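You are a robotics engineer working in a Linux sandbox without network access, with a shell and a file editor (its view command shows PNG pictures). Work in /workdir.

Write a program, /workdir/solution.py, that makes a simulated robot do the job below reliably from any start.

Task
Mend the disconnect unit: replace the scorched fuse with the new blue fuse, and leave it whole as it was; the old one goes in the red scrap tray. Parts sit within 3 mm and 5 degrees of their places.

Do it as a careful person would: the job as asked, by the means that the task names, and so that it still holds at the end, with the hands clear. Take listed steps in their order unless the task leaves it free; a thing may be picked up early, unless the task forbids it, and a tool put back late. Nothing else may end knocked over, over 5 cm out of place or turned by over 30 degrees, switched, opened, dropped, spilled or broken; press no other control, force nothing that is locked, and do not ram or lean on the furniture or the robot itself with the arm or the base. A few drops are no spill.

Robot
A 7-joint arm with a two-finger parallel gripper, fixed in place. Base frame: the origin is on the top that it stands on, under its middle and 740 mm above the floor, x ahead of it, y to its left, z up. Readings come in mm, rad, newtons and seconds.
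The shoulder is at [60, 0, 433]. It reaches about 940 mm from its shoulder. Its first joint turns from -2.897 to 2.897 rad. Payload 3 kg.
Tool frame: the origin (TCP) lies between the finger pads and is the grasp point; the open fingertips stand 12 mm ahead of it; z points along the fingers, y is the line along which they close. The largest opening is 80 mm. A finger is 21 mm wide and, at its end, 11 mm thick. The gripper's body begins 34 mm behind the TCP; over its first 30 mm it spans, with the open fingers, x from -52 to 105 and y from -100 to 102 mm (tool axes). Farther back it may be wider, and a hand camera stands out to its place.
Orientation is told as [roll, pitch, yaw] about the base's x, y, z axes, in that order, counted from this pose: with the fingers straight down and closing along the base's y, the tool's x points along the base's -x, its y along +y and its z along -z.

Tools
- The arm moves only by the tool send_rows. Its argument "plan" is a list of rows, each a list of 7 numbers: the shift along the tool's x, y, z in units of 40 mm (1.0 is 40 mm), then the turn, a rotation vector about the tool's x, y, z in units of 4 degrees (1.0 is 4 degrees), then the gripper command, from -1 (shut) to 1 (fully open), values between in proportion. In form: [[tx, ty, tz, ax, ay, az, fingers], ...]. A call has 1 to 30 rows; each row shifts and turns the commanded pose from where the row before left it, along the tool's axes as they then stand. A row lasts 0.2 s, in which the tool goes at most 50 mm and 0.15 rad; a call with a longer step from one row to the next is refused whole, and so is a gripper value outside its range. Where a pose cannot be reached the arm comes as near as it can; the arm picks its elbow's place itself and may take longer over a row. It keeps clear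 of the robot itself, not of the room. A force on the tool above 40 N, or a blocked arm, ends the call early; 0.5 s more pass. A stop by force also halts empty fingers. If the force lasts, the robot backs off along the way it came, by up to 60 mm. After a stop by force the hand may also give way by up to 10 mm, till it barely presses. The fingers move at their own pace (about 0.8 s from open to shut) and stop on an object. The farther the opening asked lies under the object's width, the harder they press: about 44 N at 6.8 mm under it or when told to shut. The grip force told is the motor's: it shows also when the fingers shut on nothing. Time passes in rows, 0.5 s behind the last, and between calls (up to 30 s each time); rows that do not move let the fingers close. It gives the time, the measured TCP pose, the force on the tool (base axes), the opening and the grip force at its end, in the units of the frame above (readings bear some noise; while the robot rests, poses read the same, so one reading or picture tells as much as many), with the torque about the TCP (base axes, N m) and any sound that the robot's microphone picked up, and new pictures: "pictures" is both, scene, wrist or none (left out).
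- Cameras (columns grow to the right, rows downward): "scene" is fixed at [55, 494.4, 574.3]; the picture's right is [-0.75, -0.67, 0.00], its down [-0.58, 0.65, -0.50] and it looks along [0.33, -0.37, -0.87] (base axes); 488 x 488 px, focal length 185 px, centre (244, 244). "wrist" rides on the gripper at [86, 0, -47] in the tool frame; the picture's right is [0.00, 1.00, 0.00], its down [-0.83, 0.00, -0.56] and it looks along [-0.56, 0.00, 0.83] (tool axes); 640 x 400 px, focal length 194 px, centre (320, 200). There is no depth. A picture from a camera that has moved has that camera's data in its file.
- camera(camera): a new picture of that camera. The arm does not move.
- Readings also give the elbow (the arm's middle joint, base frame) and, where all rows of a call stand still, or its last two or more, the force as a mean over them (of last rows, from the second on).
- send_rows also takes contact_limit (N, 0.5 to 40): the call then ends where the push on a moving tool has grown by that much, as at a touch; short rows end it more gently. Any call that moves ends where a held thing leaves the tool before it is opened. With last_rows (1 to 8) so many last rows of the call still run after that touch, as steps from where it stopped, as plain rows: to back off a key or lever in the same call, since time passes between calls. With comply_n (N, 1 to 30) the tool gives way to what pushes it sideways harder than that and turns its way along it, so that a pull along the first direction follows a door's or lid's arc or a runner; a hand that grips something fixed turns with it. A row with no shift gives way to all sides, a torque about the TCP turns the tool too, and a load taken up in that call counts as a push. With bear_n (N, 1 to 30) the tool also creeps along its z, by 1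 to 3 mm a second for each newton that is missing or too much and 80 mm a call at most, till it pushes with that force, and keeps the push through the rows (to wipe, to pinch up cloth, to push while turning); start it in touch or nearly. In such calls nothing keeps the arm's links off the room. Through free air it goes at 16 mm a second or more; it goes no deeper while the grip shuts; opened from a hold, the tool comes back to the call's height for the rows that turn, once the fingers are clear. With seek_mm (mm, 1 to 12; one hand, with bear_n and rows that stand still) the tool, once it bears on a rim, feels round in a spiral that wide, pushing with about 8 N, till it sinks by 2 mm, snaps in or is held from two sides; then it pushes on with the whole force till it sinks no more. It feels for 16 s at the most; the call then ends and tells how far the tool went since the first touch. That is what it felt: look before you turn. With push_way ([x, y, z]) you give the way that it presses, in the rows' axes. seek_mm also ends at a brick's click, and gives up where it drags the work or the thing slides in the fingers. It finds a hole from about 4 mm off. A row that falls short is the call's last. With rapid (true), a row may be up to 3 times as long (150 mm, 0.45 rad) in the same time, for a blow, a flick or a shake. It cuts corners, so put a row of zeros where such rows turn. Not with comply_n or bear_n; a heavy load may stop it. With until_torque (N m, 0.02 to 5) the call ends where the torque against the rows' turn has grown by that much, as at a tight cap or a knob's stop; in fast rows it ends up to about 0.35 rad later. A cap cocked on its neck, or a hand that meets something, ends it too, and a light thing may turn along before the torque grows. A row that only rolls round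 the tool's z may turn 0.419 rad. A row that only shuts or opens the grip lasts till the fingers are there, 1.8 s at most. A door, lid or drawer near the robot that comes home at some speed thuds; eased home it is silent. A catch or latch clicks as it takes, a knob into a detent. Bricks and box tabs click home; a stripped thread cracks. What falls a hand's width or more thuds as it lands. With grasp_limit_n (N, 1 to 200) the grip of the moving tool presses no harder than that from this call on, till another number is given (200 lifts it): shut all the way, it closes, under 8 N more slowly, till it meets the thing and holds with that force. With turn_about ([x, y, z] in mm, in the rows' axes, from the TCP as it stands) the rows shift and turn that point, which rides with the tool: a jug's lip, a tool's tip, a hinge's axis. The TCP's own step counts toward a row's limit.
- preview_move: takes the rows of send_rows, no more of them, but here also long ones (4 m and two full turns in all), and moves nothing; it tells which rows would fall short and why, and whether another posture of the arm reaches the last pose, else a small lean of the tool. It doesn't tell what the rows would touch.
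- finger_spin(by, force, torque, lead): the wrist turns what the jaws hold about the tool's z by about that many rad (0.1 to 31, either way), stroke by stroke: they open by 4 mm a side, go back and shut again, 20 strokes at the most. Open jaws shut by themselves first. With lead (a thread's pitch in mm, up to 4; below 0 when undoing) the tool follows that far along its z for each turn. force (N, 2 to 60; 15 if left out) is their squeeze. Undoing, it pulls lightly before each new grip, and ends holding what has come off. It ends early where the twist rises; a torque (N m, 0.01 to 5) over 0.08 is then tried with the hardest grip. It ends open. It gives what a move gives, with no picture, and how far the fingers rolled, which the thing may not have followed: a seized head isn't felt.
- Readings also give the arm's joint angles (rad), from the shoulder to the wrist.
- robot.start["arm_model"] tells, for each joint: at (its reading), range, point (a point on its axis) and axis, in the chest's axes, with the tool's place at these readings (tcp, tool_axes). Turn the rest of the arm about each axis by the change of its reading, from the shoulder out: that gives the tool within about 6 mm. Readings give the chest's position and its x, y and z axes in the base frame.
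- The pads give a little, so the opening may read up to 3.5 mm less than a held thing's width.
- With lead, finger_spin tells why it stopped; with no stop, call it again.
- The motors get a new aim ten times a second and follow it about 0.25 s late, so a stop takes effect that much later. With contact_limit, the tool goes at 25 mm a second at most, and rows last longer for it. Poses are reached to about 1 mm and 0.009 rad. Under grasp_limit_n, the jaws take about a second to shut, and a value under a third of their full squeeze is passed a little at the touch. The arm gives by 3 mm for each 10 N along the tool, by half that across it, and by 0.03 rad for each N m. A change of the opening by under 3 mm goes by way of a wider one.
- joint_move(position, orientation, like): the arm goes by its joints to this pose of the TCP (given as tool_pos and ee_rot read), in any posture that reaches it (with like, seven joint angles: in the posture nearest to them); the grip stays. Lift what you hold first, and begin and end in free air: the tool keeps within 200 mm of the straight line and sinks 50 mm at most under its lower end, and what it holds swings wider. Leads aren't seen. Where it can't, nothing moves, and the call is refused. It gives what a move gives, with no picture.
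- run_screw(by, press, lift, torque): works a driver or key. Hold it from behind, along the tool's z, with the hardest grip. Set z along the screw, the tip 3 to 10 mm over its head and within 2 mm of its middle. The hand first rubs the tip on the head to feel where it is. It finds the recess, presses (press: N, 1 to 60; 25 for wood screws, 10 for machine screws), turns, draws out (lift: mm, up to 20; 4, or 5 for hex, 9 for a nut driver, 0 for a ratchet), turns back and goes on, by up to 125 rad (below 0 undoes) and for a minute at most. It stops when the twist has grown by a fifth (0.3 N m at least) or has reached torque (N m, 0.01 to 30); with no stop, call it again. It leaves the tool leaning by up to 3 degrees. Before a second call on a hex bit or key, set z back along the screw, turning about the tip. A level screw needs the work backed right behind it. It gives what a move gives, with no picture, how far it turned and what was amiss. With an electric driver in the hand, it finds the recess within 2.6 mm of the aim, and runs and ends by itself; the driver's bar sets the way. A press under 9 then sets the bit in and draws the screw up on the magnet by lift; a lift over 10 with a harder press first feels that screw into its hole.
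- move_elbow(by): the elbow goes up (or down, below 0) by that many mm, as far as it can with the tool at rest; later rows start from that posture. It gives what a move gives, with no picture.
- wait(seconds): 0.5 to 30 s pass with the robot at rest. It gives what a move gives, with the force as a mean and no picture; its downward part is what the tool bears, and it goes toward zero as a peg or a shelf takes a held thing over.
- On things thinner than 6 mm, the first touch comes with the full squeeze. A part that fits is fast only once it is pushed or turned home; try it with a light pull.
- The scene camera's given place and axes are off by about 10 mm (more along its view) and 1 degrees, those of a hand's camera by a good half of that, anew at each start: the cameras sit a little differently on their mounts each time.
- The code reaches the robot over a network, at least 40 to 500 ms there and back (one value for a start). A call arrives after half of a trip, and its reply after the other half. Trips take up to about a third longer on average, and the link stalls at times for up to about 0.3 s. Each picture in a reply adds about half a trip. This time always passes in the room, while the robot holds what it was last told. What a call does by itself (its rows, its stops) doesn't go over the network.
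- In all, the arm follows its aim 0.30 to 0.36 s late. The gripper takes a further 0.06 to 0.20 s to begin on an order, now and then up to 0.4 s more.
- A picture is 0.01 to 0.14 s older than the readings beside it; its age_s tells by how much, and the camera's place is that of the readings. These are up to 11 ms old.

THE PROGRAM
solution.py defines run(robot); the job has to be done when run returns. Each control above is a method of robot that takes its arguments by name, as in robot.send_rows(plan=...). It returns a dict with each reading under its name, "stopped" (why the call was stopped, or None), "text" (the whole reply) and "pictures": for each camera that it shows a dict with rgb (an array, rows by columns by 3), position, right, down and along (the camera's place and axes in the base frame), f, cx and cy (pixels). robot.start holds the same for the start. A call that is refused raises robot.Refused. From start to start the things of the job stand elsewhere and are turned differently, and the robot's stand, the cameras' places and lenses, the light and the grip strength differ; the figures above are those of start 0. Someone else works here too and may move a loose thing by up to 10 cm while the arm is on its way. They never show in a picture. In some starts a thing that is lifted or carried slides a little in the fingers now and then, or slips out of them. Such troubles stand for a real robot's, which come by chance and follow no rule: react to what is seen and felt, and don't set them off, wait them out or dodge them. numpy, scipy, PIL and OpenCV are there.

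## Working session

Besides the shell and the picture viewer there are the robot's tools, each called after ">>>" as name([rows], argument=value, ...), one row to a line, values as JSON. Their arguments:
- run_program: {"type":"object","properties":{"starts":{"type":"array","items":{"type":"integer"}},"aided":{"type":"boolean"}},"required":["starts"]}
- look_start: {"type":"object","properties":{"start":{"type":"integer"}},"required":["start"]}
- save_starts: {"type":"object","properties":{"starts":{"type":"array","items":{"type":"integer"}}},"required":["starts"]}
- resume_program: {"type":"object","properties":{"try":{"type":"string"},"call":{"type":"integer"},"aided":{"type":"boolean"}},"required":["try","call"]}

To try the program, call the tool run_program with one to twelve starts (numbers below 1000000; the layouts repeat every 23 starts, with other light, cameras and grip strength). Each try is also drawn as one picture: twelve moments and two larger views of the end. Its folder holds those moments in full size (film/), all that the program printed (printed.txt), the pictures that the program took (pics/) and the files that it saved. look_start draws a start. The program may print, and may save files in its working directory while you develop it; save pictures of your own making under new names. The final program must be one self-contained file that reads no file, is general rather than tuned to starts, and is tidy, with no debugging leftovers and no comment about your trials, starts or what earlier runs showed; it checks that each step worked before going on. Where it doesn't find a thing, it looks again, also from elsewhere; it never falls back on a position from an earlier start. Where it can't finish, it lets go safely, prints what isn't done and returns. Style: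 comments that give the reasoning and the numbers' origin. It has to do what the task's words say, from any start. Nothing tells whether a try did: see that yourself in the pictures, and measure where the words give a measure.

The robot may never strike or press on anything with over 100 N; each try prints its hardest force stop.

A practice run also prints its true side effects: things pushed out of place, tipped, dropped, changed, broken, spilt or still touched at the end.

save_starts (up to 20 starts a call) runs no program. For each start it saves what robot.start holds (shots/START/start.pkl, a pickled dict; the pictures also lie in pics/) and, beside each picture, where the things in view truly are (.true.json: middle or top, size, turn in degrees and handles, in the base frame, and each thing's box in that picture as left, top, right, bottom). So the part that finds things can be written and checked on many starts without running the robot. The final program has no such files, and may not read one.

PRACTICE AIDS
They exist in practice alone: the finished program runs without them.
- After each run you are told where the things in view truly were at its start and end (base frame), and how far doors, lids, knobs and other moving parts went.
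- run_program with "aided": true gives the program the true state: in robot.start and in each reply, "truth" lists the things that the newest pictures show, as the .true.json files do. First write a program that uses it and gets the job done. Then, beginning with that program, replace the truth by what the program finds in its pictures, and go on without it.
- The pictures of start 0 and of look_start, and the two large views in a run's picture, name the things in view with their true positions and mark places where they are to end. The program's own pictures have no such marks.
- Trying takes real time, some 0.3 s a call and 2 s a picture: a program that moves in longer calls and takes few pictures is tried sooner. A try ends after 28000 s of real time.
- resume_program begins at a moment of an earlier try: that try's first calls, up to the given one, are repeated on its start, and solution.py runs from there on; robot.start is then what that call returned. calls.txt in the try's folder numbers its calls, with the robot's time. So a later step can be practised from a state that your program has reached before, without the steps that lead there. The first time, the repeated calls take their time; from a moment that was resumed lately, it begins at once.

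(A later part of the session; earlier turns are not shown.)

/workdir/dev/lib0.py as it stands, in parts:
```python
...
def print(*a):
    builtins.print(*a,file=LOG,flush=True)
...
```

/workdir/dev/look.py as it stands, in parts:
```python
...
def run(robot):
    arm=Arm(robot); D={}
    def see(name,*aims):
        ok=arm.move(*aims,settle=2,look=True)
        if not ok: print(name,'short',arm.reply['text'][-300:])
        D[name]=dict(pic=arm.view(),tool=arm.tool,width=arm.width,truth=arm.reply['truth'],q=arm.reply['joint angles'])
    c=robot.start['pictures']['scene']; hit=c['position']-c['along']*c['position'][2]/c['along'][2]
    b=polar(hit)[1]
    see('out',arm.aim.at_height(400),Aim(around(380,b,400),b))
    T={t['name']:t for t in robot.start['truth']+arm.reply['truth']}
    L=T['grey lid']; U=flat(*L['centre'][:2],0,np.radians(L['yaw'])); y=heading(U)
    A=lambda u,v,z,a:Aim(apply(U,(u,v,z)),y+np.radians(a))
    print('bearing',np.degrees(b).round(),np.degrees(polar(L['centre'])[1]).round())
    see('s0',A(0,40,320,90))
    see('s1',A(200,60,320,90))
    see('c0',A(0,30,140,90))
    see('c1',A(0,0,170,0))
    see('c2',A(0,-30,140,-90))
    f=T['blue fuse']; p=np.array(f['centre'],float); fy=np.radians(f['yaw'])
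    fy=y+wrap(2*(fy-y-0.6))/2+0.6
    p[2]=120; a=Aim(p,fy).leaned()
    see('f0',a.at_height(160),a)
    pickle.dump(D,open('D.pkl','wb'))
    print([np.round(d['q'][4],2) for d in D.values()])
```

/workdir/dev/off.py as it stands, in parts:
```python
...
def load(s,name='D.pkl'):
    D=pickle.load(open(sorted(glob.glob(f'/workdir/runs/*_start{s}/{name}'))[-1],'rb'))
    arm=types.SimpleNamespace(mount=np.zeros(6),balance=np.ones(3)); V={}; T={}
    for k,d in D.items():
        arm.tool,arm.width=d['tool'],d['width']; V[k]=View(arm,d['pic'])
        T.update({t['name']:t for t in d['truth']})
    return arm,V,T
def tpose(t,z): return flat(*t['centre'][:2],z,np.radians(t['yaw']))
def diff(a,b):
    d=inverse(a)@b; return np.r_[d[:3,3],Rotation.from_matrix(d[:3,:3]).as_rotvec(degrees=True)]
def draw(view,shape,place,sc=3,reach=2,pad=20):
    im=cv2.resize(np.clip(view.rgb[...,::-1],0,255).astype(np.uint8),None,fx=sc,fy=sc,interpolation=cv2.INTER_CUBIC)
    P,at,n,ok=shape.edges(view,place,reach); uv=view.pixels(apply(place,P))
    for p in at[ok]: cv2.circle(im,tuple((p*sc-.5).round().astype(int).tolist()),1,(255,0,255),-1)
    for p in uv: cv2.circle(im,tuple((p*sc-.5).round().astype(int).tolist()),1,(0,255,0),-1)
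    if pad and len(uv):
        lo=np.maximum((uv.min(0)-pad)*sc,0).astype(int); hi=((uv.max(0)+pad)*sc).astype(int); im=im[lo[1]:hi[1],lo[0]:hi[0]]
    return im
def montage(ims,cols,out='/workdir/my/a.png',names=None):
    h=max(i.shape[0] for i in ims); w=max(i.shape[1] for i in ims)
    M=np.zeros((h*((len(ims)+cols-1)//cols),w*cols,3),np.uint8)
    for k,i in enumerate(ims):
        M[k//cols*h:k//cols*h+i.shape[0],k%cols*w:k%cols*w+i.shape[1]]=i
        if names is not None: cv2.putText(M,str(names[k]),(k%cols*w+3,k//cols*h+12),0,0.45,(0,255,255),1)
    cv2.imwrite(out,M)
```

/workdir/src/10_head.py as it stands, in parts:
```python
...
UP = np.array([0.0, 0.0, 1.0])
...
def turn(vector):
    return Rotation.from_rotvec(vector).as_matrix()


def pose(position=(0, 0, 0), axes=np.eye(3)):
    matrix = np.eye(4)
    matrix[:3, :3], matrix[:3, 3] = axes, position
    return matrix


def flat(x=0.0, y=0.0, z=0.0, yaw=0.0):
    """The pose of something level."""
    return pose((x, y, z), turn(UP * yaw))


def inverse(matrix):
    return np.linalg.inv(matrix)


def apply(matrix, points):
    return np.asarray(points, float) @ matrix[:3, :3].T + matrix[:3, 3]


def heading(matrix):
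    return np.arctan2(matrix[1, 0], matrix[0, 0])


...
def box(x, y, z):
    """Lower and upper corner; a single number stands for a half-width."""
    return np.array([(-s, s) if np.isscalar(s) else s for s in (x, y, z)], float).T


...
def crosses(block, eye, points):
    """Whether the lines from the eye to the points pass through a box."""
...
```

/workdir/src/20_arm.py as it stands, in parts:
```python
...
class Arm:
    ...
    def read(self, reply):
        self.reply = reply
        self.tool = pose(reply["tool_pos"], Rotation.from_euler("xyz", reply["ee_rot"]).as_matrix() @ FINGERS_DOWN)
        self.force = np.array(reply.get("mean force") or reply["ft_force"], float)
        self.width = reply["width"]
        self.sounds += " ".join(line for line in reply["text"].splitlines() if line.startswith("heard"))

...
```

View /workdir/my/a.png

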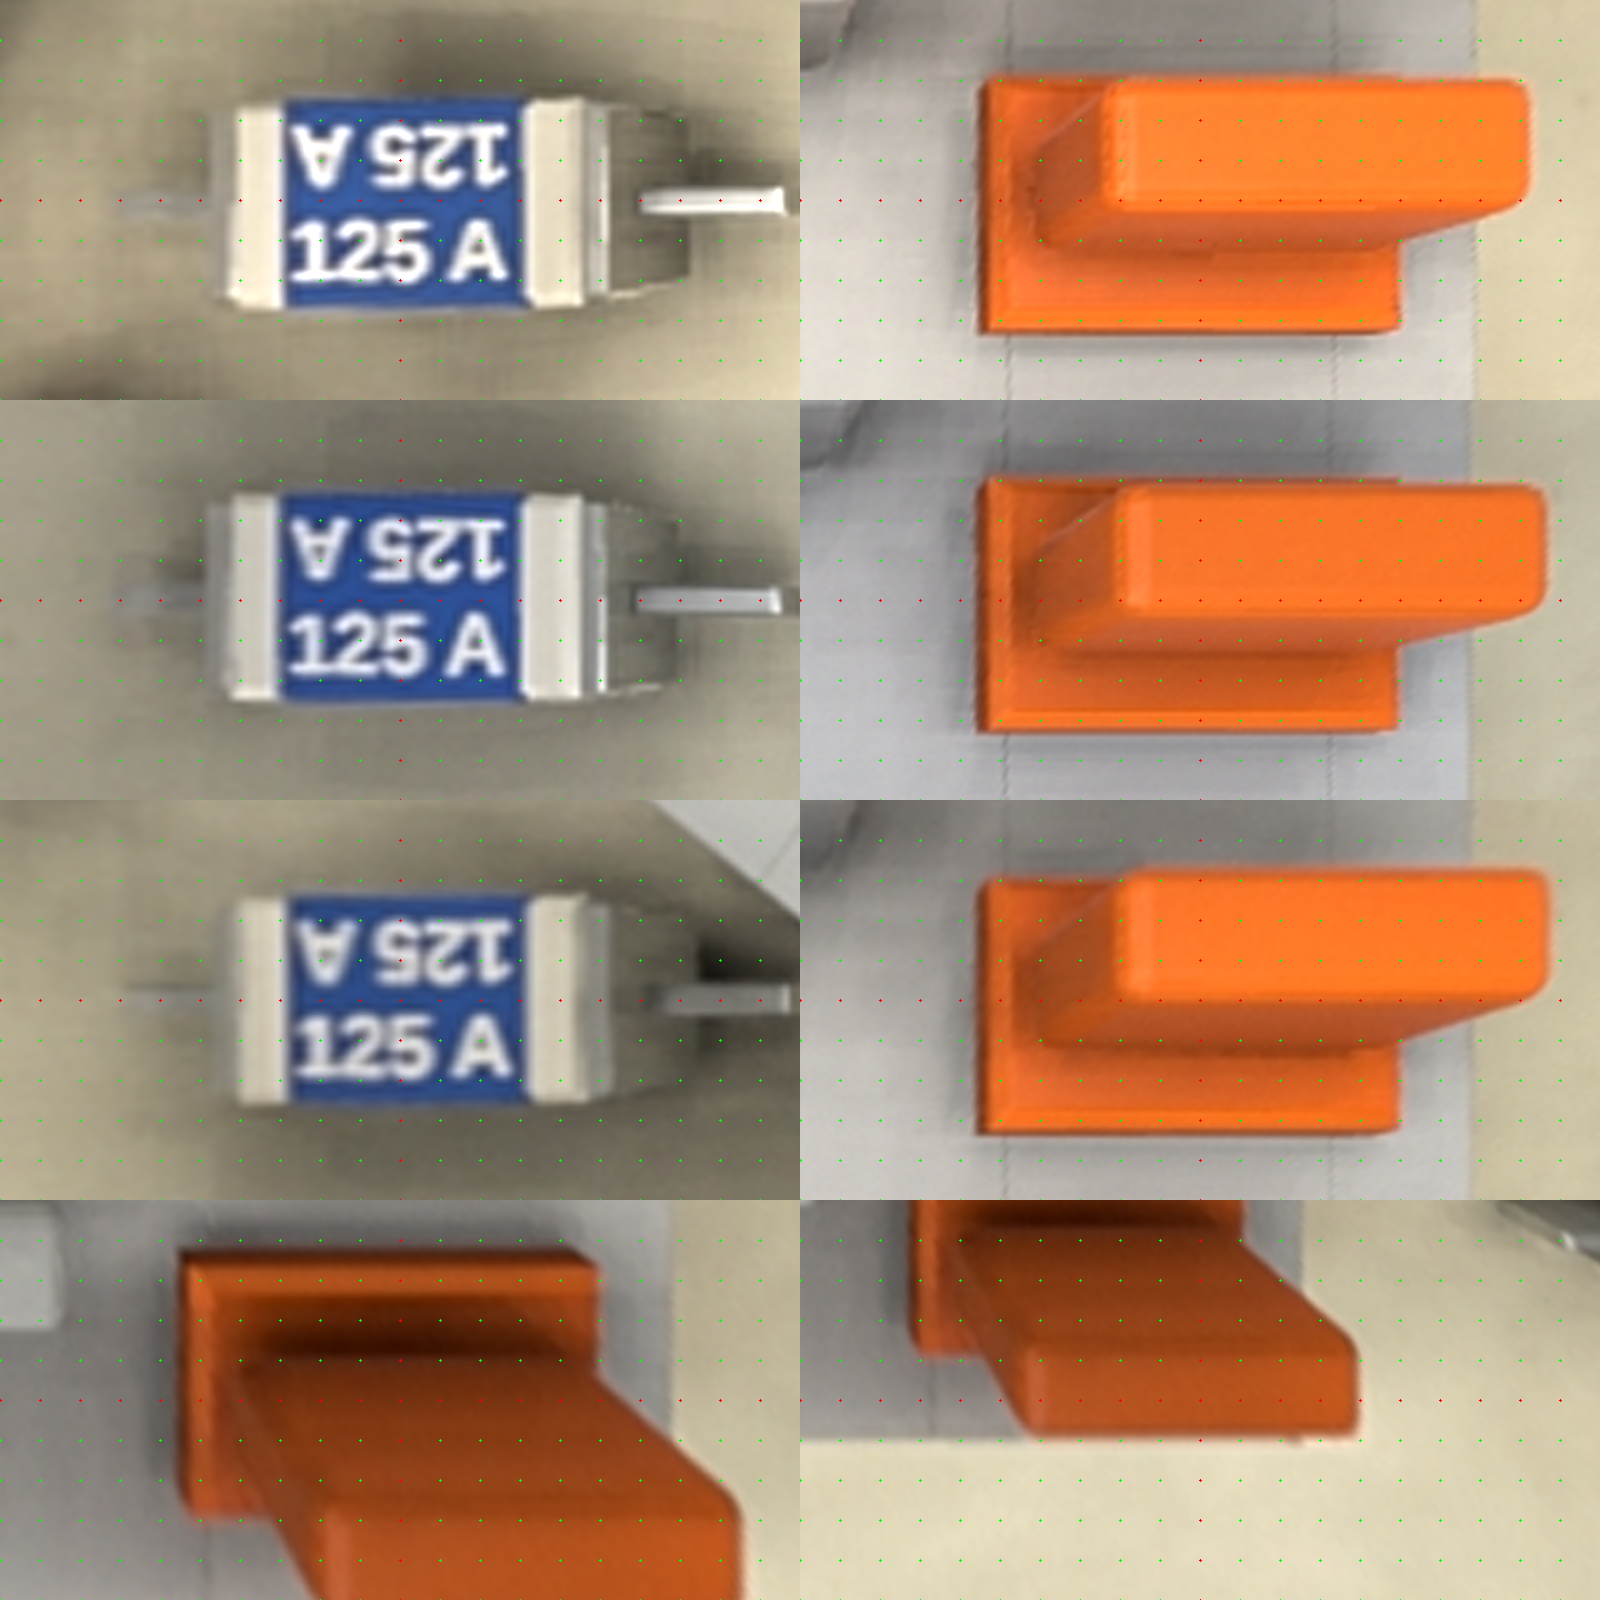

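View /workdir/my/b.png

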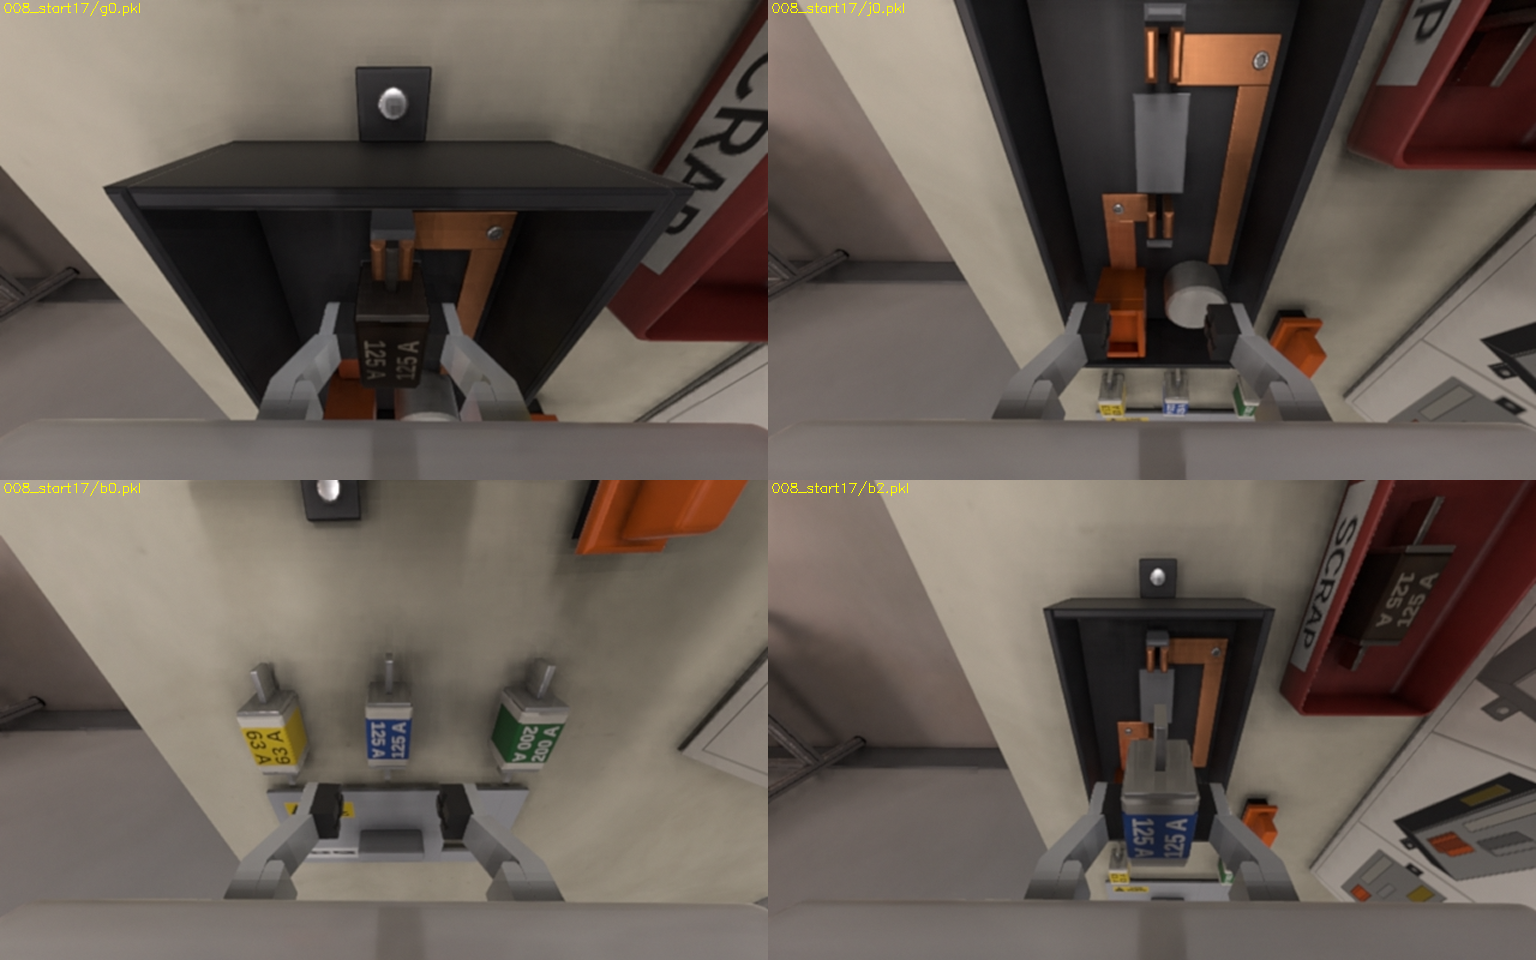

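```bash
cd /workdir && cat > src/30_sight.py <<'E'

# --------------------------------------------------------------------- sight

CAMERA = pose((86, 0, -47), turn((0, -0.597, 0)) @ turn(UP * np.pi / 2))   # as specified, in the tool frame
HUES = {"red": (-15, 10), "orange": (10, 32), "yellow": (36, 62), "blue": (200, 245)}   # degrees
LEVEL = (10, 10, 0, 0, 0, 0.1)      # slack of a thing that rests on something flat


def finger_blocks(opening):
    """The two fingers in the tool frame; they thicken towards the hand."""
    half = opening / 2
    return [box(10.5, sorted((side * half, side * (half + thick))), z)
            for side in (1, -1) for thick, z in ((13.5, (-7, 12)), (19.5, (-15, -7)), (25.5, (-34, -15)))]


def sample(image, pixels):
    where = (pixels - 0.5).astype(np.float32).reshape(-1, pixels.shape[-2], 2)
    values = cv2.remap(image, where, None, cv2.INTER_LINEAR, borderMode=cv2.BORDER_REPLICATE)
    return values.reshape(pixels.shape[:-1] + image.shape[2:])


class View:
    """A picture of the hand camera."""

    def __init__(self, arm, picture):
        self.arm, self.tool, self.width = arm, arm.tool, arm.width
        self.rgb = picture["rgb"].astype(np.float32)
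        self.f, self.centre = picture["f"], np.array([picture["cx"], picture["cy"]])
        # Shares of red, green and blue do not change with the shading; the
        # added 10 keeps the grain of dark pixels from counting as colour.
        self.shares = (self.rgb + 10) / (self.rgb + 10).sum(-1, keepdims=True)
        self.tints = {}

    def camera(self, mount=None):
        mount = self.arm.mount if mount is None else mount
        return self.tool @ pose(mount[:3]) @ CAMERA @ pose(axes=turn(mount[3:]))

    def pixels(self, points, mount=None):
        local = apply(inverse(self.camera(mount)), points)
        return self.centre + self.f * local[..., :2] / np.maximum(local[..., 2:], 1)

    def onto(self, pixels, z):
        """Where the pixels' rays meet a level plane."""
        camera = self.camera()
        rays = np.c_[(pixels - self.centre) / self.f, np.ones(len(pixels))] @ camera[:3, :3].T
        return camera[:3, 3] + rays * (z - camera[2, 3]) / np.minimum(rays[:, 2:], -0.01)

    def sees(self, points):
        """Inside the picture, and hidden by neither the fingers nor the hand,
        which fills the last 60 rows."""
        column, row = np.moveaxis(self.pixels(points), -1, 0)
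        seen = (column > 3) & (column < self.rgb.shape[1] - 3) & (row > 3) & (row < self.rgb.shape[0] - 60)
        to_tool = inverse(self.tool)
        eye, local = apply(to_tool, self.camera()[:3, 3]), apply(to_tool, points)
        for finger in finger_blocks(self.width + 4):
            seen &= ~crosses(finger + [[-2], [2]], eye, local)
        return seen

    def tint(self, paint):
        """How much of a paint each pixel shows, with the print on it filled in:
        about 0.3 on the parts, under 0.07 on the table and on greys."""
        if paint not in self.tints:
            way = np.cos(np.radians(np.mean(HUES[paint]) - np.array([0, 120, 240], np.float32)))
            self.tints[paint] = cv2.morphologyEx(self.shares @ way.astype(np.float32), cv2.MORPH_CLOSE,
                                                 cv2.getStructuringElement(cv2.MORPH_ELLIPSE, (7, 7)))
        return self.tints[paint]

    def patches(self, paint, z):
        """Middle and area of each patch of a paint, taken to lie at height z."""
        low, high = HUES[paint]
        hue = cv2.cvtColor(self.rgb, cv2.COLOR_RGB2HSV)[..., 0]
        mask = ((hue - low) % 360 < high - low) & (self.tint(paint) > 0.13) & (np.ptp(self.shares, axis=2) > 0.1)
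        mask = cv2.morphologyEx(mask.astype(np.uint8), cv2.MORPH_CLOSE, np.ones((5, 5), np.uint8))
        for rim in cv2.findContours(mask, cv2.RETR_EXTERNAL, cv2.CHAIN_APPROX_SIMPLE)[0]:
            hull = cv2.convexHull(rim)[:, 0] + 0.5
            moments = cv2.moments(self.onto(hull, z)[:, :2].astype(np.float32))
            if cv2.contourArea(rim) > 15 and moments["m00"] > 0:
                yield np.array([moments["m10"], moments["m01"]]) / moments["m00"], moments["m00"]


class Shape:
    """Boxes with their paints.  The outline of a painted box is looked for as
    a drop in that paint, that of an "any" box as any change of colour; a box
    without paint only hides the others.  The shape is first spotted by a patch
    of `paint` of about `area` mm^2 round the point `anchor`."""

    def __init__(self, paint, anchor, area, spacing, *parts):
        self.paint, self.anchor, self.area, self.parts = paint, np.array(anchor, float), area, parts
        rims = []
        for index, (block, colour) in enumerate(parts):
            for along in range(3) if colour else ():
                a, b = (along + 1) % 3, (along + 2) % 3
                count = int((block[1, along] - block[0, along]) / spacing)
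                for i, j, k in itertools.product((0, 1), (0, 1), range(count)):
                    point = block[0] + (block[1] - block[0]) * (k + 0.5) / count
                    point[a], point[b] = block[i, a], block[j, b]
                    rims.append((index, colour, point, block.mean(0), np.eye(3)[along],
                                 np.eye(3)[a] * (2 * i - 1), np.eye(3)[b] * (2 * j - 1)))
        self.owner, self.paints, self.points, self.middles, self.tangents, self.face_a, self.face_b = map(np.array, zip(*rims))

    def outline(self, view, place):
        """Indices of the rim points that should show as outline in a view."""
        eye = apply(inverse(place), view.camera()[:3, 3])
        sight = self.points - eye
        rim = np.flatnonzero(((sight * self.face_a).sum(1) < 0) != ((sight * self.face_b).sum(1) < 0))
        shown = view.sees(apply(place, self.points[rim]))
        for index, (block, paint) in enumerate(self.parts):
            hidden = crosses(block, eye, eye + 0.99 * sight[rim])
            if paint in HUES:
                hidden |= (self.paints[rim] == paint) & crosses(block + [[-0.5], [0.5]], eye, eye + 9 * sight[rim])
            shown &= ~hidden | (self.owner[rim] == index)
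        return rim[shown]

    def edges(self, view, place, reach):
        """Match the outline with the picture's edges within `reach` pixels.
        Gives the matched model points, their pixels and normals, and how many
        points were to be seen."""
        rim = self.outline(view, place)
        if not len(rim):
            return np.zeros((0, 3)), np.zeros((0, 2)), np.zeros((0, 2)), 0
        points = self.points[rim]
        at, ahead, middle = view.pixels(apply(place, [points, points + self.tangents[rim], self.middles[rim]]))
        along = (ahead - at) / (np.linalg.norm(ahead - at, axis=1, keepdims=True) + 1e-9)
        normal = along[:, ::-1] * (1, -1)
        normal *= np.sign(((at - middle) * normal).sum(1, keepdims=True))
        steps = np.arange(-reach - 1.5, reach + 1.51, 0.5)
        lines = np.array([(at + k * along)[:, None] + steps[:, None] * normal[:, None] for k in (-1, 0, 1)])
        # Steps across two pixels, scaled so that 1 is just above the grain.
        profile = sample(view.rgb, lines).mean(0)
        step = np.linalg.norm(profile[:, :-4] - profile[:, 4:], axis=2) / 10
        for paint in HUES.keys() & set(self.paints[rim]):
            profile = sample(view.tint(paint), lines).mean(0)
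            step = np.where(self.paints[rim, None] == paint, (profile[:, :-4] - profile[:, 4:]) / 0.05, step)
        rows, best = np.arange(len(at)), step[:, 1:-1].argmax(1) + 1
        before, peak, after = (step[rows, best + k] for k in (-1, 0, 1))
        offset = steps[best + 2] + 0.25 * (after - before) / np.maximum(2 * peak - before - after, 1e-6)
        found = (peak > 1) & (peak >= before) & (peak >= after)
        return points[found], (at + offset[:, None] * normal)[found], normal[found], len(rim)

    def support(self, view, place, reach=1.0):
        """The share of the outline that lies on edges."""
        points, _, _, expected = self.edges(view, place, reach)
        return len(points) / max(expected, 25)

    def fit(self, views, guess, slack=LEVEL, reaches=(4, 2, 1.5), mount_slack=(0,) * 6, seen_at=None):
        """The pose that lays the outline on the pictures' edges.  `slack` tells
        how far the guess may be off along and about its own axes, `mount_slack`
        the same for the camera's mount, which is then corrected too.  `seen_at`
        gives each view a pose of its own for the first matching."""
        arm, spread = views[0].arm, np.r_[slack, mount_slack]
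        free, x, mount = np.flatnonzero(spread), np.zeros(np.count_nonzero(spread)), arm.mount

        def state(x):
            change = np.zeros(12)
            change[free] = x * spread[free]
            return guess @ pose(change[:3], turn(change[3:6])), mount + change[6:]

        def misses(x, matches, scale):
            place, mounted = state(x)
            return np.concatenate([((view.pixels(apply(place, points), mounted) - at) * normal).sum(1) / scale
                                   for view, (points, at, normal, _) in zip(views, matches)] + [0.3 * x])

        for reach in reaches:
            places, seen_at = seen_at or [state(x)[0]] * len(views), None
            matches = [self.edges(view, place, reach) for view, place in zip(views, places)]
            for loss in ("soft_l1", "cauchy"):
                x = least_squares(misses, x, loss=loss, max_nfev=8, args=(matches, reach / 4)).x
            arm.mount = state(x)[1]
        return state(x)[0]

    def find(self, view, z, where=None, slack=LEVEL):
        """The best pose at height z and its support; (None, 0) if there is no
        fitting patch at a place that `where` accepts."""
        best = None, 0
        size = np.linalg.norm(self.points - self.anchor, axis=1).max()
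        for middle, area in view.patches(self.paint, z + self.anchor[2]):
            if not 0.45 < area / self.area < 3.5 or where and not where(middle):
                continue
            # Neighbouring guesses lie about 5 pixels apart at the far end.
            distance = np.linalg.norm(np.r_[middle, z] - view.camera()[:3, 3])
            yaws = np.arange(0, 2 * np.pi, min(5 * distance / (size * view.f), 0.17))
            guesses = [flat(*middle, z, yaw) @ flat(*-self.anchor[:2]) for yaw in yaws]
            for guess in sorted(guesses, key=lambda g: -self.support(view, g, 3))[:6]:
                place = self.fit([view], guess, slack)
                best = max(best, (place, self.support(view, place)), key=lambda found: found[1])
        return best
E
cat > src/40_parts.py <<'E'

# --------------------------------------------------------------------- parts
LID_SHAPE = Shape("yellow", (-68, 36, 10), 1320, 5,
                  (box(110, 60, (10, 10)), "any"), (box((-100, 20), (-48, -28), (10, 10)), "any"),
                  (box((-98, -38), (25, 47), (10, 10)), "yellow"), (box((-35, 25), 7, (10, 34)), None),
                  (box((44, 96), (-41, -9), (10, 17)), None), (box((48, 92), (-32, -18), (17, 42)), None))
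PLUG_SHAPE = Shape("orange", (0, 0, 29), 1900, 2.5,
                   (box(26, 16, (16, 21)), "orange"), (box(21.5, 6.7, (21, 45.3)), "orange"))
FUSE_SHAPE = Shape("blue", (0, 0, 25), 900, 2,
                   (box(15, 13, (30, 30)), "blue"), (box(15, (13, 13), (4, 30)), "blue"), (box(15, (-13, -13), (4, 30)), "blue"),
                   (box(22, 12.5, (0, 29.5)), None),
                   (box((15, 22), 13, (30, 30)), "any"), (box((-22, -15), 13, (30, 30)), "any"), (box((26, 45), 2, (22, 22)), "any"), (box((-45, -26), 2, (22, 22)), "any"))
TRAY_SHAPE = Shape("red", (0, 0, 22), 16000, 8, (box(80, 50, (0, 35)), "red"))
E
cat > /tmp/t.py <<'E'
exec(open('/workdir/dev/off.py').read())
H={};E=[]
for s in range(23):
    arm,V,T=load(s); t=time.time()
    G=tpose(T['grey lid'],44)
    F=[LID_SHAPE.find(V[k],44,slack=(10,10,10,.02,.02,.1)) for k in ('out','s0','s1')]
    t1=time.time()-t
    P=F[1][0]; P=flat(*P[:2,3],44,heading(P)); vs=[V[k] for k in ('out','s0','s1')]; MS=(6,6,8,.012,.012,.012)
    P=LID_SHAPE.fit(vs,P,LEVEL,(2,2),MS,[f[0] for f in F]); sups=[]
    for k in ('c1','c2'):
        vs.append(V[k]); sups.append(LID_SHAPE.support(V[k],P,4))
        P=LID_SHAPE.fit(vs,P,LEVEL,(4,2,1.5),MS)
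    print(s,np.array([f[1] for f in F]),diff(G,P)[[0,1,5]],np.array(sups),np.array([LID_SHAPE.support(v,P) for v in V.values()]),arm.mount[:3],np.degrees(arm.mount[3:]),round(t1,1),round(time.time()-t,1))
    H[s]=(arm.mount,P); E.append(diff(G,P)[[0,1,5]])
print(np.mean(E,0),np.std(E,0))
pickle.dump(H,open('/workdir/dev/H.pkl','wb'))
E
python /tmp/t.py
```

```text
0 [0.97 0.98 0.97] [ 0.09  0.03 -0.04] [0.96 1.  ] [0.97 0.96 0.98 0.95 0.95 0.99 0.89] [ 1.58  1.63 -5.19] [-0.21  0.1  -0.34] 5.5 5.9
1 [0.95 0.98 0.96] [ 0.35 -0.16 -0.09] [0.94 0.99] [0.95 0.97 0.95 0.95 0.94 1.   1.  ] [ 1.53 -1.23 -5.1 ] [ 0.09  0.62 -0.01] 4.4 4.8
2 [0.97 0.97 0.98] [ 0.34 -0.04 -0.08] [1. 1.] [0.98 0.97 0.98 0.99 1.   0.96 0.  ] [ 7.35 -2.73 -5.87] [ 0.14 -0.67  0.  ] 5.1 5.5
3 [0.98 0.99 0.98] [-0.11  0.16  0.08] [0.99 1.  ] [0.98 0.98 0.99 1.   0.99 0.99 1.  ] [-1.18 -3.3   8.17] [-0.05  0.04  0.02] 5.5 6.0
4 [0.96 0.97 0.99] [-0.55 -0.01 -0.03] [0.99 1.  ] [0.95 0.97 0.99 0.99 0.99 1.   0.38] [ 0.81 -3.36  0.83] [-0.54  0.12 -0.16] 5.5 6.0
5 [0.94 0.96 0.96] [-0.01  0.33 -0.  ] [0.92 0.99] [0.97 0.96 0.97 0.92 0.93 0.98 0.  ] [-0.94  1.54  1.94] [-0.75 -0.49  0.01] 5.2 5.7
6 [0.97 1.   0.98] [  -5.6   780.52 -110.26] [0. 0.] [0.37 0.   0.   0.   0.53 0.   0.  ] [  10.47    6.47 -137.62] [53.28 19.02  0.21] 4.8 5.3
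7 [0.98 0.98 0.98] [-0.22  0.14  0.05] [0.99 1.  ] [0.98 0.98 0.98 0.99 0.98 0.99 0.94] [-5.49 -3.53  5.19] [-0.01 -0.09 -0.02] 6.1 6.5
8 [0.96 0.98 0.95] [-0.21 -0.17 -0.06] [1.   0.97] [0.97 0.99 0.95 0.94 1.   0.98 0.  ] [-2.74  2.29  5.11] [-0.36  0.49  0.35] 5.9 6.4
9 [0.94 0.98 0.98] [0.08 0.2  0.03] [0.94 1.  ] [0.91 0.98 0.98 0.96 0.95 0.99 0.76] [ 5.86 -4.32 -4.49] [-0.07  0.55 -0.21] 4.4 4.9
10 [0.93 0.98 0.81] [0.06 0.3  0.01] [0.93 1.  ] [0.95 0.99 0.97 0.83 0.93 1.   0.86] [-2.3  -2.65 16.1 ] [-0.17 -0.52 -0.28] 5.1 5.5
11 [0.94 0.98 0.95] [-0.58 -0.3  -0.05] [1.   0.94] [0.94 0.97 0.96 0.95 1.   0.97 0.85] [ 8.19  3.44 -8.04] [-0.2   0.44 -0.05] 5.3 5.7
12 [0.95 0.98 0.99] [185.85 258.69  12.93] [0.29 0.  ] [0.37 0.12 0.   0.15 0.24 0.   0.  ] [ -38.58   49.43 -357.67] [-8.77 18.04 -3.05] 4.9 5.4
13 [0.96 0.98 0.99] [0.47 0.01 0.07] [1. 1.] [0.95 0.98 0.99 0.98 0.99 1.   0.85] [ 7.72 -0.71 -4.75] [-0.01 -0.01 -0.22] 5.4 5.9
14 [0.82 0.98 0.88] [ 0.5  -0.05  0.03] [0.92 0.93] [0.81 0.98 0.89 0.83 0.92 0.93 0.  ] [-4.42 -3.63  1.69] [0.17 0.36 0.09] 5.1 5.5
15 [0.96 0.98 1.  ] [-0.05  0.59  0.05] [0.99 0.99] [0.92 0.98 0.99 0.98 0.98 0.99 0.91] [ 4.58 -2.    2.75] [ 0.12 -0.22 -0.27] 5.4 5.8
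16 [0.95 0.99 0.97] [-0.19 -0.1  -0.07] [0.99 0.99] [0.95 0.98 0.97 0.97 0.99 0.99 1.  ] [ 0.94  1.68 -5.17] [0.17 0.81 0.52] 5.7 6.1
17 [0.91 0.97 0.98] [0.05 0.16 0.02] [0.89 0.96] [0.92 0.96 0.98 0.91 0.9  0.97 0.  ] [  1.38  -2.36 -11.44] [ 0.4  -0.24 -0.16] 5.6 6.0
18 [0.84 0.98 0.91] [-0.03  0.34  0.15] [0.98 0.98] [0.85 0.97 0.89 0.73 0.98 0.97 0.  ] [ 1.78 -0.42 -2.29] [ 0.18 -0.26 -0.39] 5.2 5.6
19 [0.97 0.98 0.93] [ 0.01  0.22 -0.05] [0.98 0.98] [0.95 0.97 0.94 0.94 0.98 0.98 0.  ] [ 2.97 -3.07 -9.88] [ 0.61  0.71 -0.49] 4.9 5.4
20 [0.95 0.99 0.98] [-0.2   0.02 -0.05] [0.95 1.  ] [0.95 0.99 0.98 0.93 0.96 1.   1.  ] [-3.94  0.57  4.17] [ 0.11 -0.13  0.34] 5.4 5.8
21 [0.9  0.98 0.83] [-0.12 -0.12  0.08] [0.95 0.96] [0.92 0.98 0.95 0.9  0.95 0.94 0.84] [-13.18   4.74  16.54] [-0.14 -0.22  0.1 ] 6.0 6.5
22 [0.97 0.97 0.97] [-0.24  0.29  0.  ] [1. 1.] [0.97 0.98 0.96 0.99 1.   0.99 0.97] [ 4.59  3.05 -2.84] [ 0.39 -0.07 -0.5 ] 4.8 5.2
[ 7.81 45.26 -4.23] [ 37.97 165.37  22.76]
```

```bash
cd /workdir && python - <<'E'
p='src/30_sight.py'; s=open(p).read()
a=s.index('        def misses(x, matches, scale):'); b=s.index('    def find(self')
s=s[:a]+'''        def misses(x):
            place, mounted = state(x)
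            return np.concatenate([((view.pixels(apply(place, points), mounted) - at) * normal).sum(1)
                                   for view, (points, at, normal, _) in zip(views, matches)])

        for reach in reaches:
            places, seen_at = seen_at or [state(x)[0]] * len(views), None
            matches = [self.edges(view, place, reach) for view, place in zip(views, places)]
            # Gauss-Newton steps; matches far off the rest count little.
            for _ in range(5 if any(len(match[0]) for match in matches) else 0):
                miss = misses(x)
                slopes = np.array([misses(x + 1e-3 * e) - miss for e in np.eye(len(x))]) / 1e-3
                weighted = slopes / (1 + (miss / max(reach / 4, 2 * np.median(np.abs(miss)))) ** 2)
                x = x - np.linalg.solve(weighted @ slopes.T + 0.1 * np.eye(len(x)), weighted @ miss + 0.1 * x)
            arm.mount = state(x)[1]
        return state(x)[0]

'''+s[b:]
open(p,'w').write(s)
E
sed -i '/least_squares/d' src/10_head.py; python /tmp/t.py | cut -c1-200
```

```text
0 [0.97 0.98 0.97] [ 0.09  0.03 -0.04] [0.95 1.  ] [0.97 0.96 0.97 0.95 0.95 0.99 0.89] [ 1.58  1.63 -5.19] [-0.21  0.1  -0.34] 3.0 3.3
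1 [0.94 0.98 0.96] [ 0.35 -0.16 -0.09] [0.94 0.99] [0.95 0.97 0.96 0.95 0.94 1.   1.  ] [ 1.53 -1.23 -5.11] [ 0.09  0.62 -0.01] 2.7 3.0
2 [0.97 0.97 0.97] [ 0.34 -0.04 -0.08] [1. 1.] [0.98 0.97 0.98 0.99 1.   0.96 0.  ] [ 7.35 -2.73 -5.87] [ 0.14 -0.67  0.  ] 3.1 3.4
3 [0.98 0.99 0.98] [-0.11  0.17  0.08] [0.99 1.  ] [0.98 0.98 0.99 1.   0.99 0.99 1.  ] [-1.18 -3.3   8.17] [-0.05  0.04  0.02] 3.2 3.5
4 [0.96 0.97 0.99] [-0.54 -0.01 -0.03] [0.99 1.  ] [0.95 0.97 0.99 0.99 0.99 1.   0.38] [ 0.81 -3.36  0.84] [-0.54  0.12 -0.16] 3.5 3.7
5 [0.94 0.96 0.96] [-0.01  0.33 -0.  ] [0.92 0.99] [0.96 0.96 0.97 0.92 0.93 0.98 0.  ] [-0.94  1.54  1.94] [-0.75 -0.49  0.01] 3.3 3.5
6 [0.97 1.   0.98] [1279.75  691.39  105.54] [0.13 0.  ] [0.   0.   0.   0.   0.33 0.   0.  ] [  -71.65   363.42 -1857.05] [211.01  51.83 229.56] 2.9 3.1
7 [0.98 0.98 0.98] [-0.22  0.14  0.05] [0.99 1.  ] [0.98 0.98 0.98 0.99 0.98 0.99 0.94] [-5.49 -3.53  5.19] [-0.01 -0.08 -0.02] 3.4 3.7
8 [0.96 0.98 0.95] [-0.21 -0.17 -0.06] [1.   0.97] [0.97 0.99 0.95 0.94 1.   0.98 0.  ] [-2.75  2.29  5.11] [-0.36  0.49  0.35] 3.2 3.5
9 [0.93 0.98 0.98] [0.08 0.2  0.03] [0.94 1.  ] [0.91 0.98 0.98 0.96 0.95 0.99 0.76] [ 5.86 -4.32 -4.49] [-0.07  0.55 -0.21] 2.6 2.8
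10 [0.93 0.98 0.84] [0.06 0.3  0.01] [0.93 1.  ] [0.95 0.99 0.97 0.83 0.93 1.   0.86] [-2.3  -2.65 16.09] [-0.17 -0.52 -0.28] 3.1 3.4
11 [0.93 0.98 0.95] [-0.58 -0.3  -0.05] [1.   0.94] [0.94 0.97 0.96 0.95 1.   0.97 0.85] [ 8.19  3.44 -8.04] [-0.2   0.44 -0.05] 3.0 3.3
12 [0.95 0.97 0.99] [ 0.52  0.1  -0.01] [1. 1.] [0.94 0.97 0.99 0.97 1.   0.99 0.95] [3.59 0.68 2.67] [-0.37 -0.61 -0.11] 3.1 3.3
13 [0.96 0.98 0.99] [0.47 0.01 0.07] [1. 1.] [0.95 0.98 0.99 0.98 1.   1.   0.85] [ 7.72 -0.71 -4.75] [-0.01 -0.01 -0.22] 3.2 3.4
14 [0.82 0.98 0.89] [ 0.5  -0.05  0.03] [0.92 0.93] [0.81 0.98 0.89 0.83 0.92 0.93 0.  ] [-4.42 -3.63  1.69] [0.17 0.36 0.09] 3.1 3.4
15 [0.96 0.98 1.  ] [-0.05  0.59  0.05] [0.99 0.99] [0.92 0.98 0.99 0.98 0.98 0.99 0.91] [ 4.58 -2.    2.75] [ 0.12 -0.22 -0.27] 3.1 3.4
16 [0.95 0.99 0.98] [-0.19 -0.1  -0.07] [0.99 0.99] [0.95 0.98 0.97 0.97 0.99 0.99 1.  ] [ 0.94  1.68 -5.17] [0.17 0.81 0.52] 3.4 3.7
17 [0.9  0.97 0.98] [0.04 0.17 0.02] [0.88 0.96] [0.92 0.96 0.98 0.91 0.9  0.97 0.  ] [  1.4   -2.33 -11.43] [ 0.4  -0.25 -0.16] 3.4 3.6
18 [0.84 0.97 0.91] [-0.03  0.34  0.15] [0.98 0.98] [0.84 0.97 0.89 0.75 0.98 0.97 0.  ] [ 1.77 -0.42 -2.29] [ 0.18 -0.26 -0.39] 3.1 3.4
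19 [0.97 0.98 0.93] [ 0.01  0.22 -0.05] [0.98 0.98] [0.95 0.97 0.94 0.94 0.98 0.98 0.  ] [ 2.97 -3.07 -9.88] [ 0.61  0.71 -0.49] 2.8 3.0
20 [0.95 0.99 0.98] [-0.2   0.02 -0.05] [0.95 1.  ] [0.95 0.99 0.98 0.93 0.96 1.   1.  ] [-3.94  0.57  4.17] [ 0.11 -0.13  0.34] 3.0 3.2
21 [0.9  0.98 0.76] [-0.11 -0.12  0.08] [0.95 0.96] [0.92 0.98 0.95 0.9  0.95 0.94 0.85] [-13.18   4.75  16.54] [-0.14 -0.22  0.1 ] 3.2 3.5
22 [0.97 0.97 0.97] [-0.24  0.3   0.  ] [1. 1.] [0.97 0.98 0.96 0.99 1.   0.99 0.97] [ 4.6   3.06 -2.85] [ 0.39 -0.07 -0.5 ] 3.0 3.2
[55.64 30.15  4.59] [260.98 140.98  21.52]
```

```bash
cd /workdir && cat > /tmp/t2.py <<'E'
exec(open('/workdir/dev/off.py').read())
arm,V,T=load(6);G=tpose(T['grey lid'],44)
F=[LID_SHAPE.find(V[k],44,slack=(10,10,10,.02,.02,.1)) for k in ('out','s0','s1')]
for f in F: print(diff(G,f[0]),f[1])
montage([draw(V[k],LID_SHAPE,f[0],2,2,60) for k,f in zip(('out','s0','s1'),F)],3)
E
python /tmp/t2.py
```

```text
[-1.72 -9.42 10.71 -1.31  0.57 -0.45] 0.9681818181818181
[ 193.36  890.96    1.86   -3.02    4.43 -114.27] 1.0
[ 5.54  5.69  8.89  0.09 -0.   -0.43] 0.9776785714285714Traceback (most recent call last):
  File "/tmp/t2.py", line 5, in <module>
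    montage([draw(V[k],LID_SHAPE,f[0],2,2,60) for k,f in zip(('out','s0','s1'),F)],3)
             ~~~~^^^^^^^^^^^^^^^^^^^^^^^^^^^^
  File "<string>", line 19, in draw
IndexError: index 220 is out of bounds for axis 0 with size 218
```

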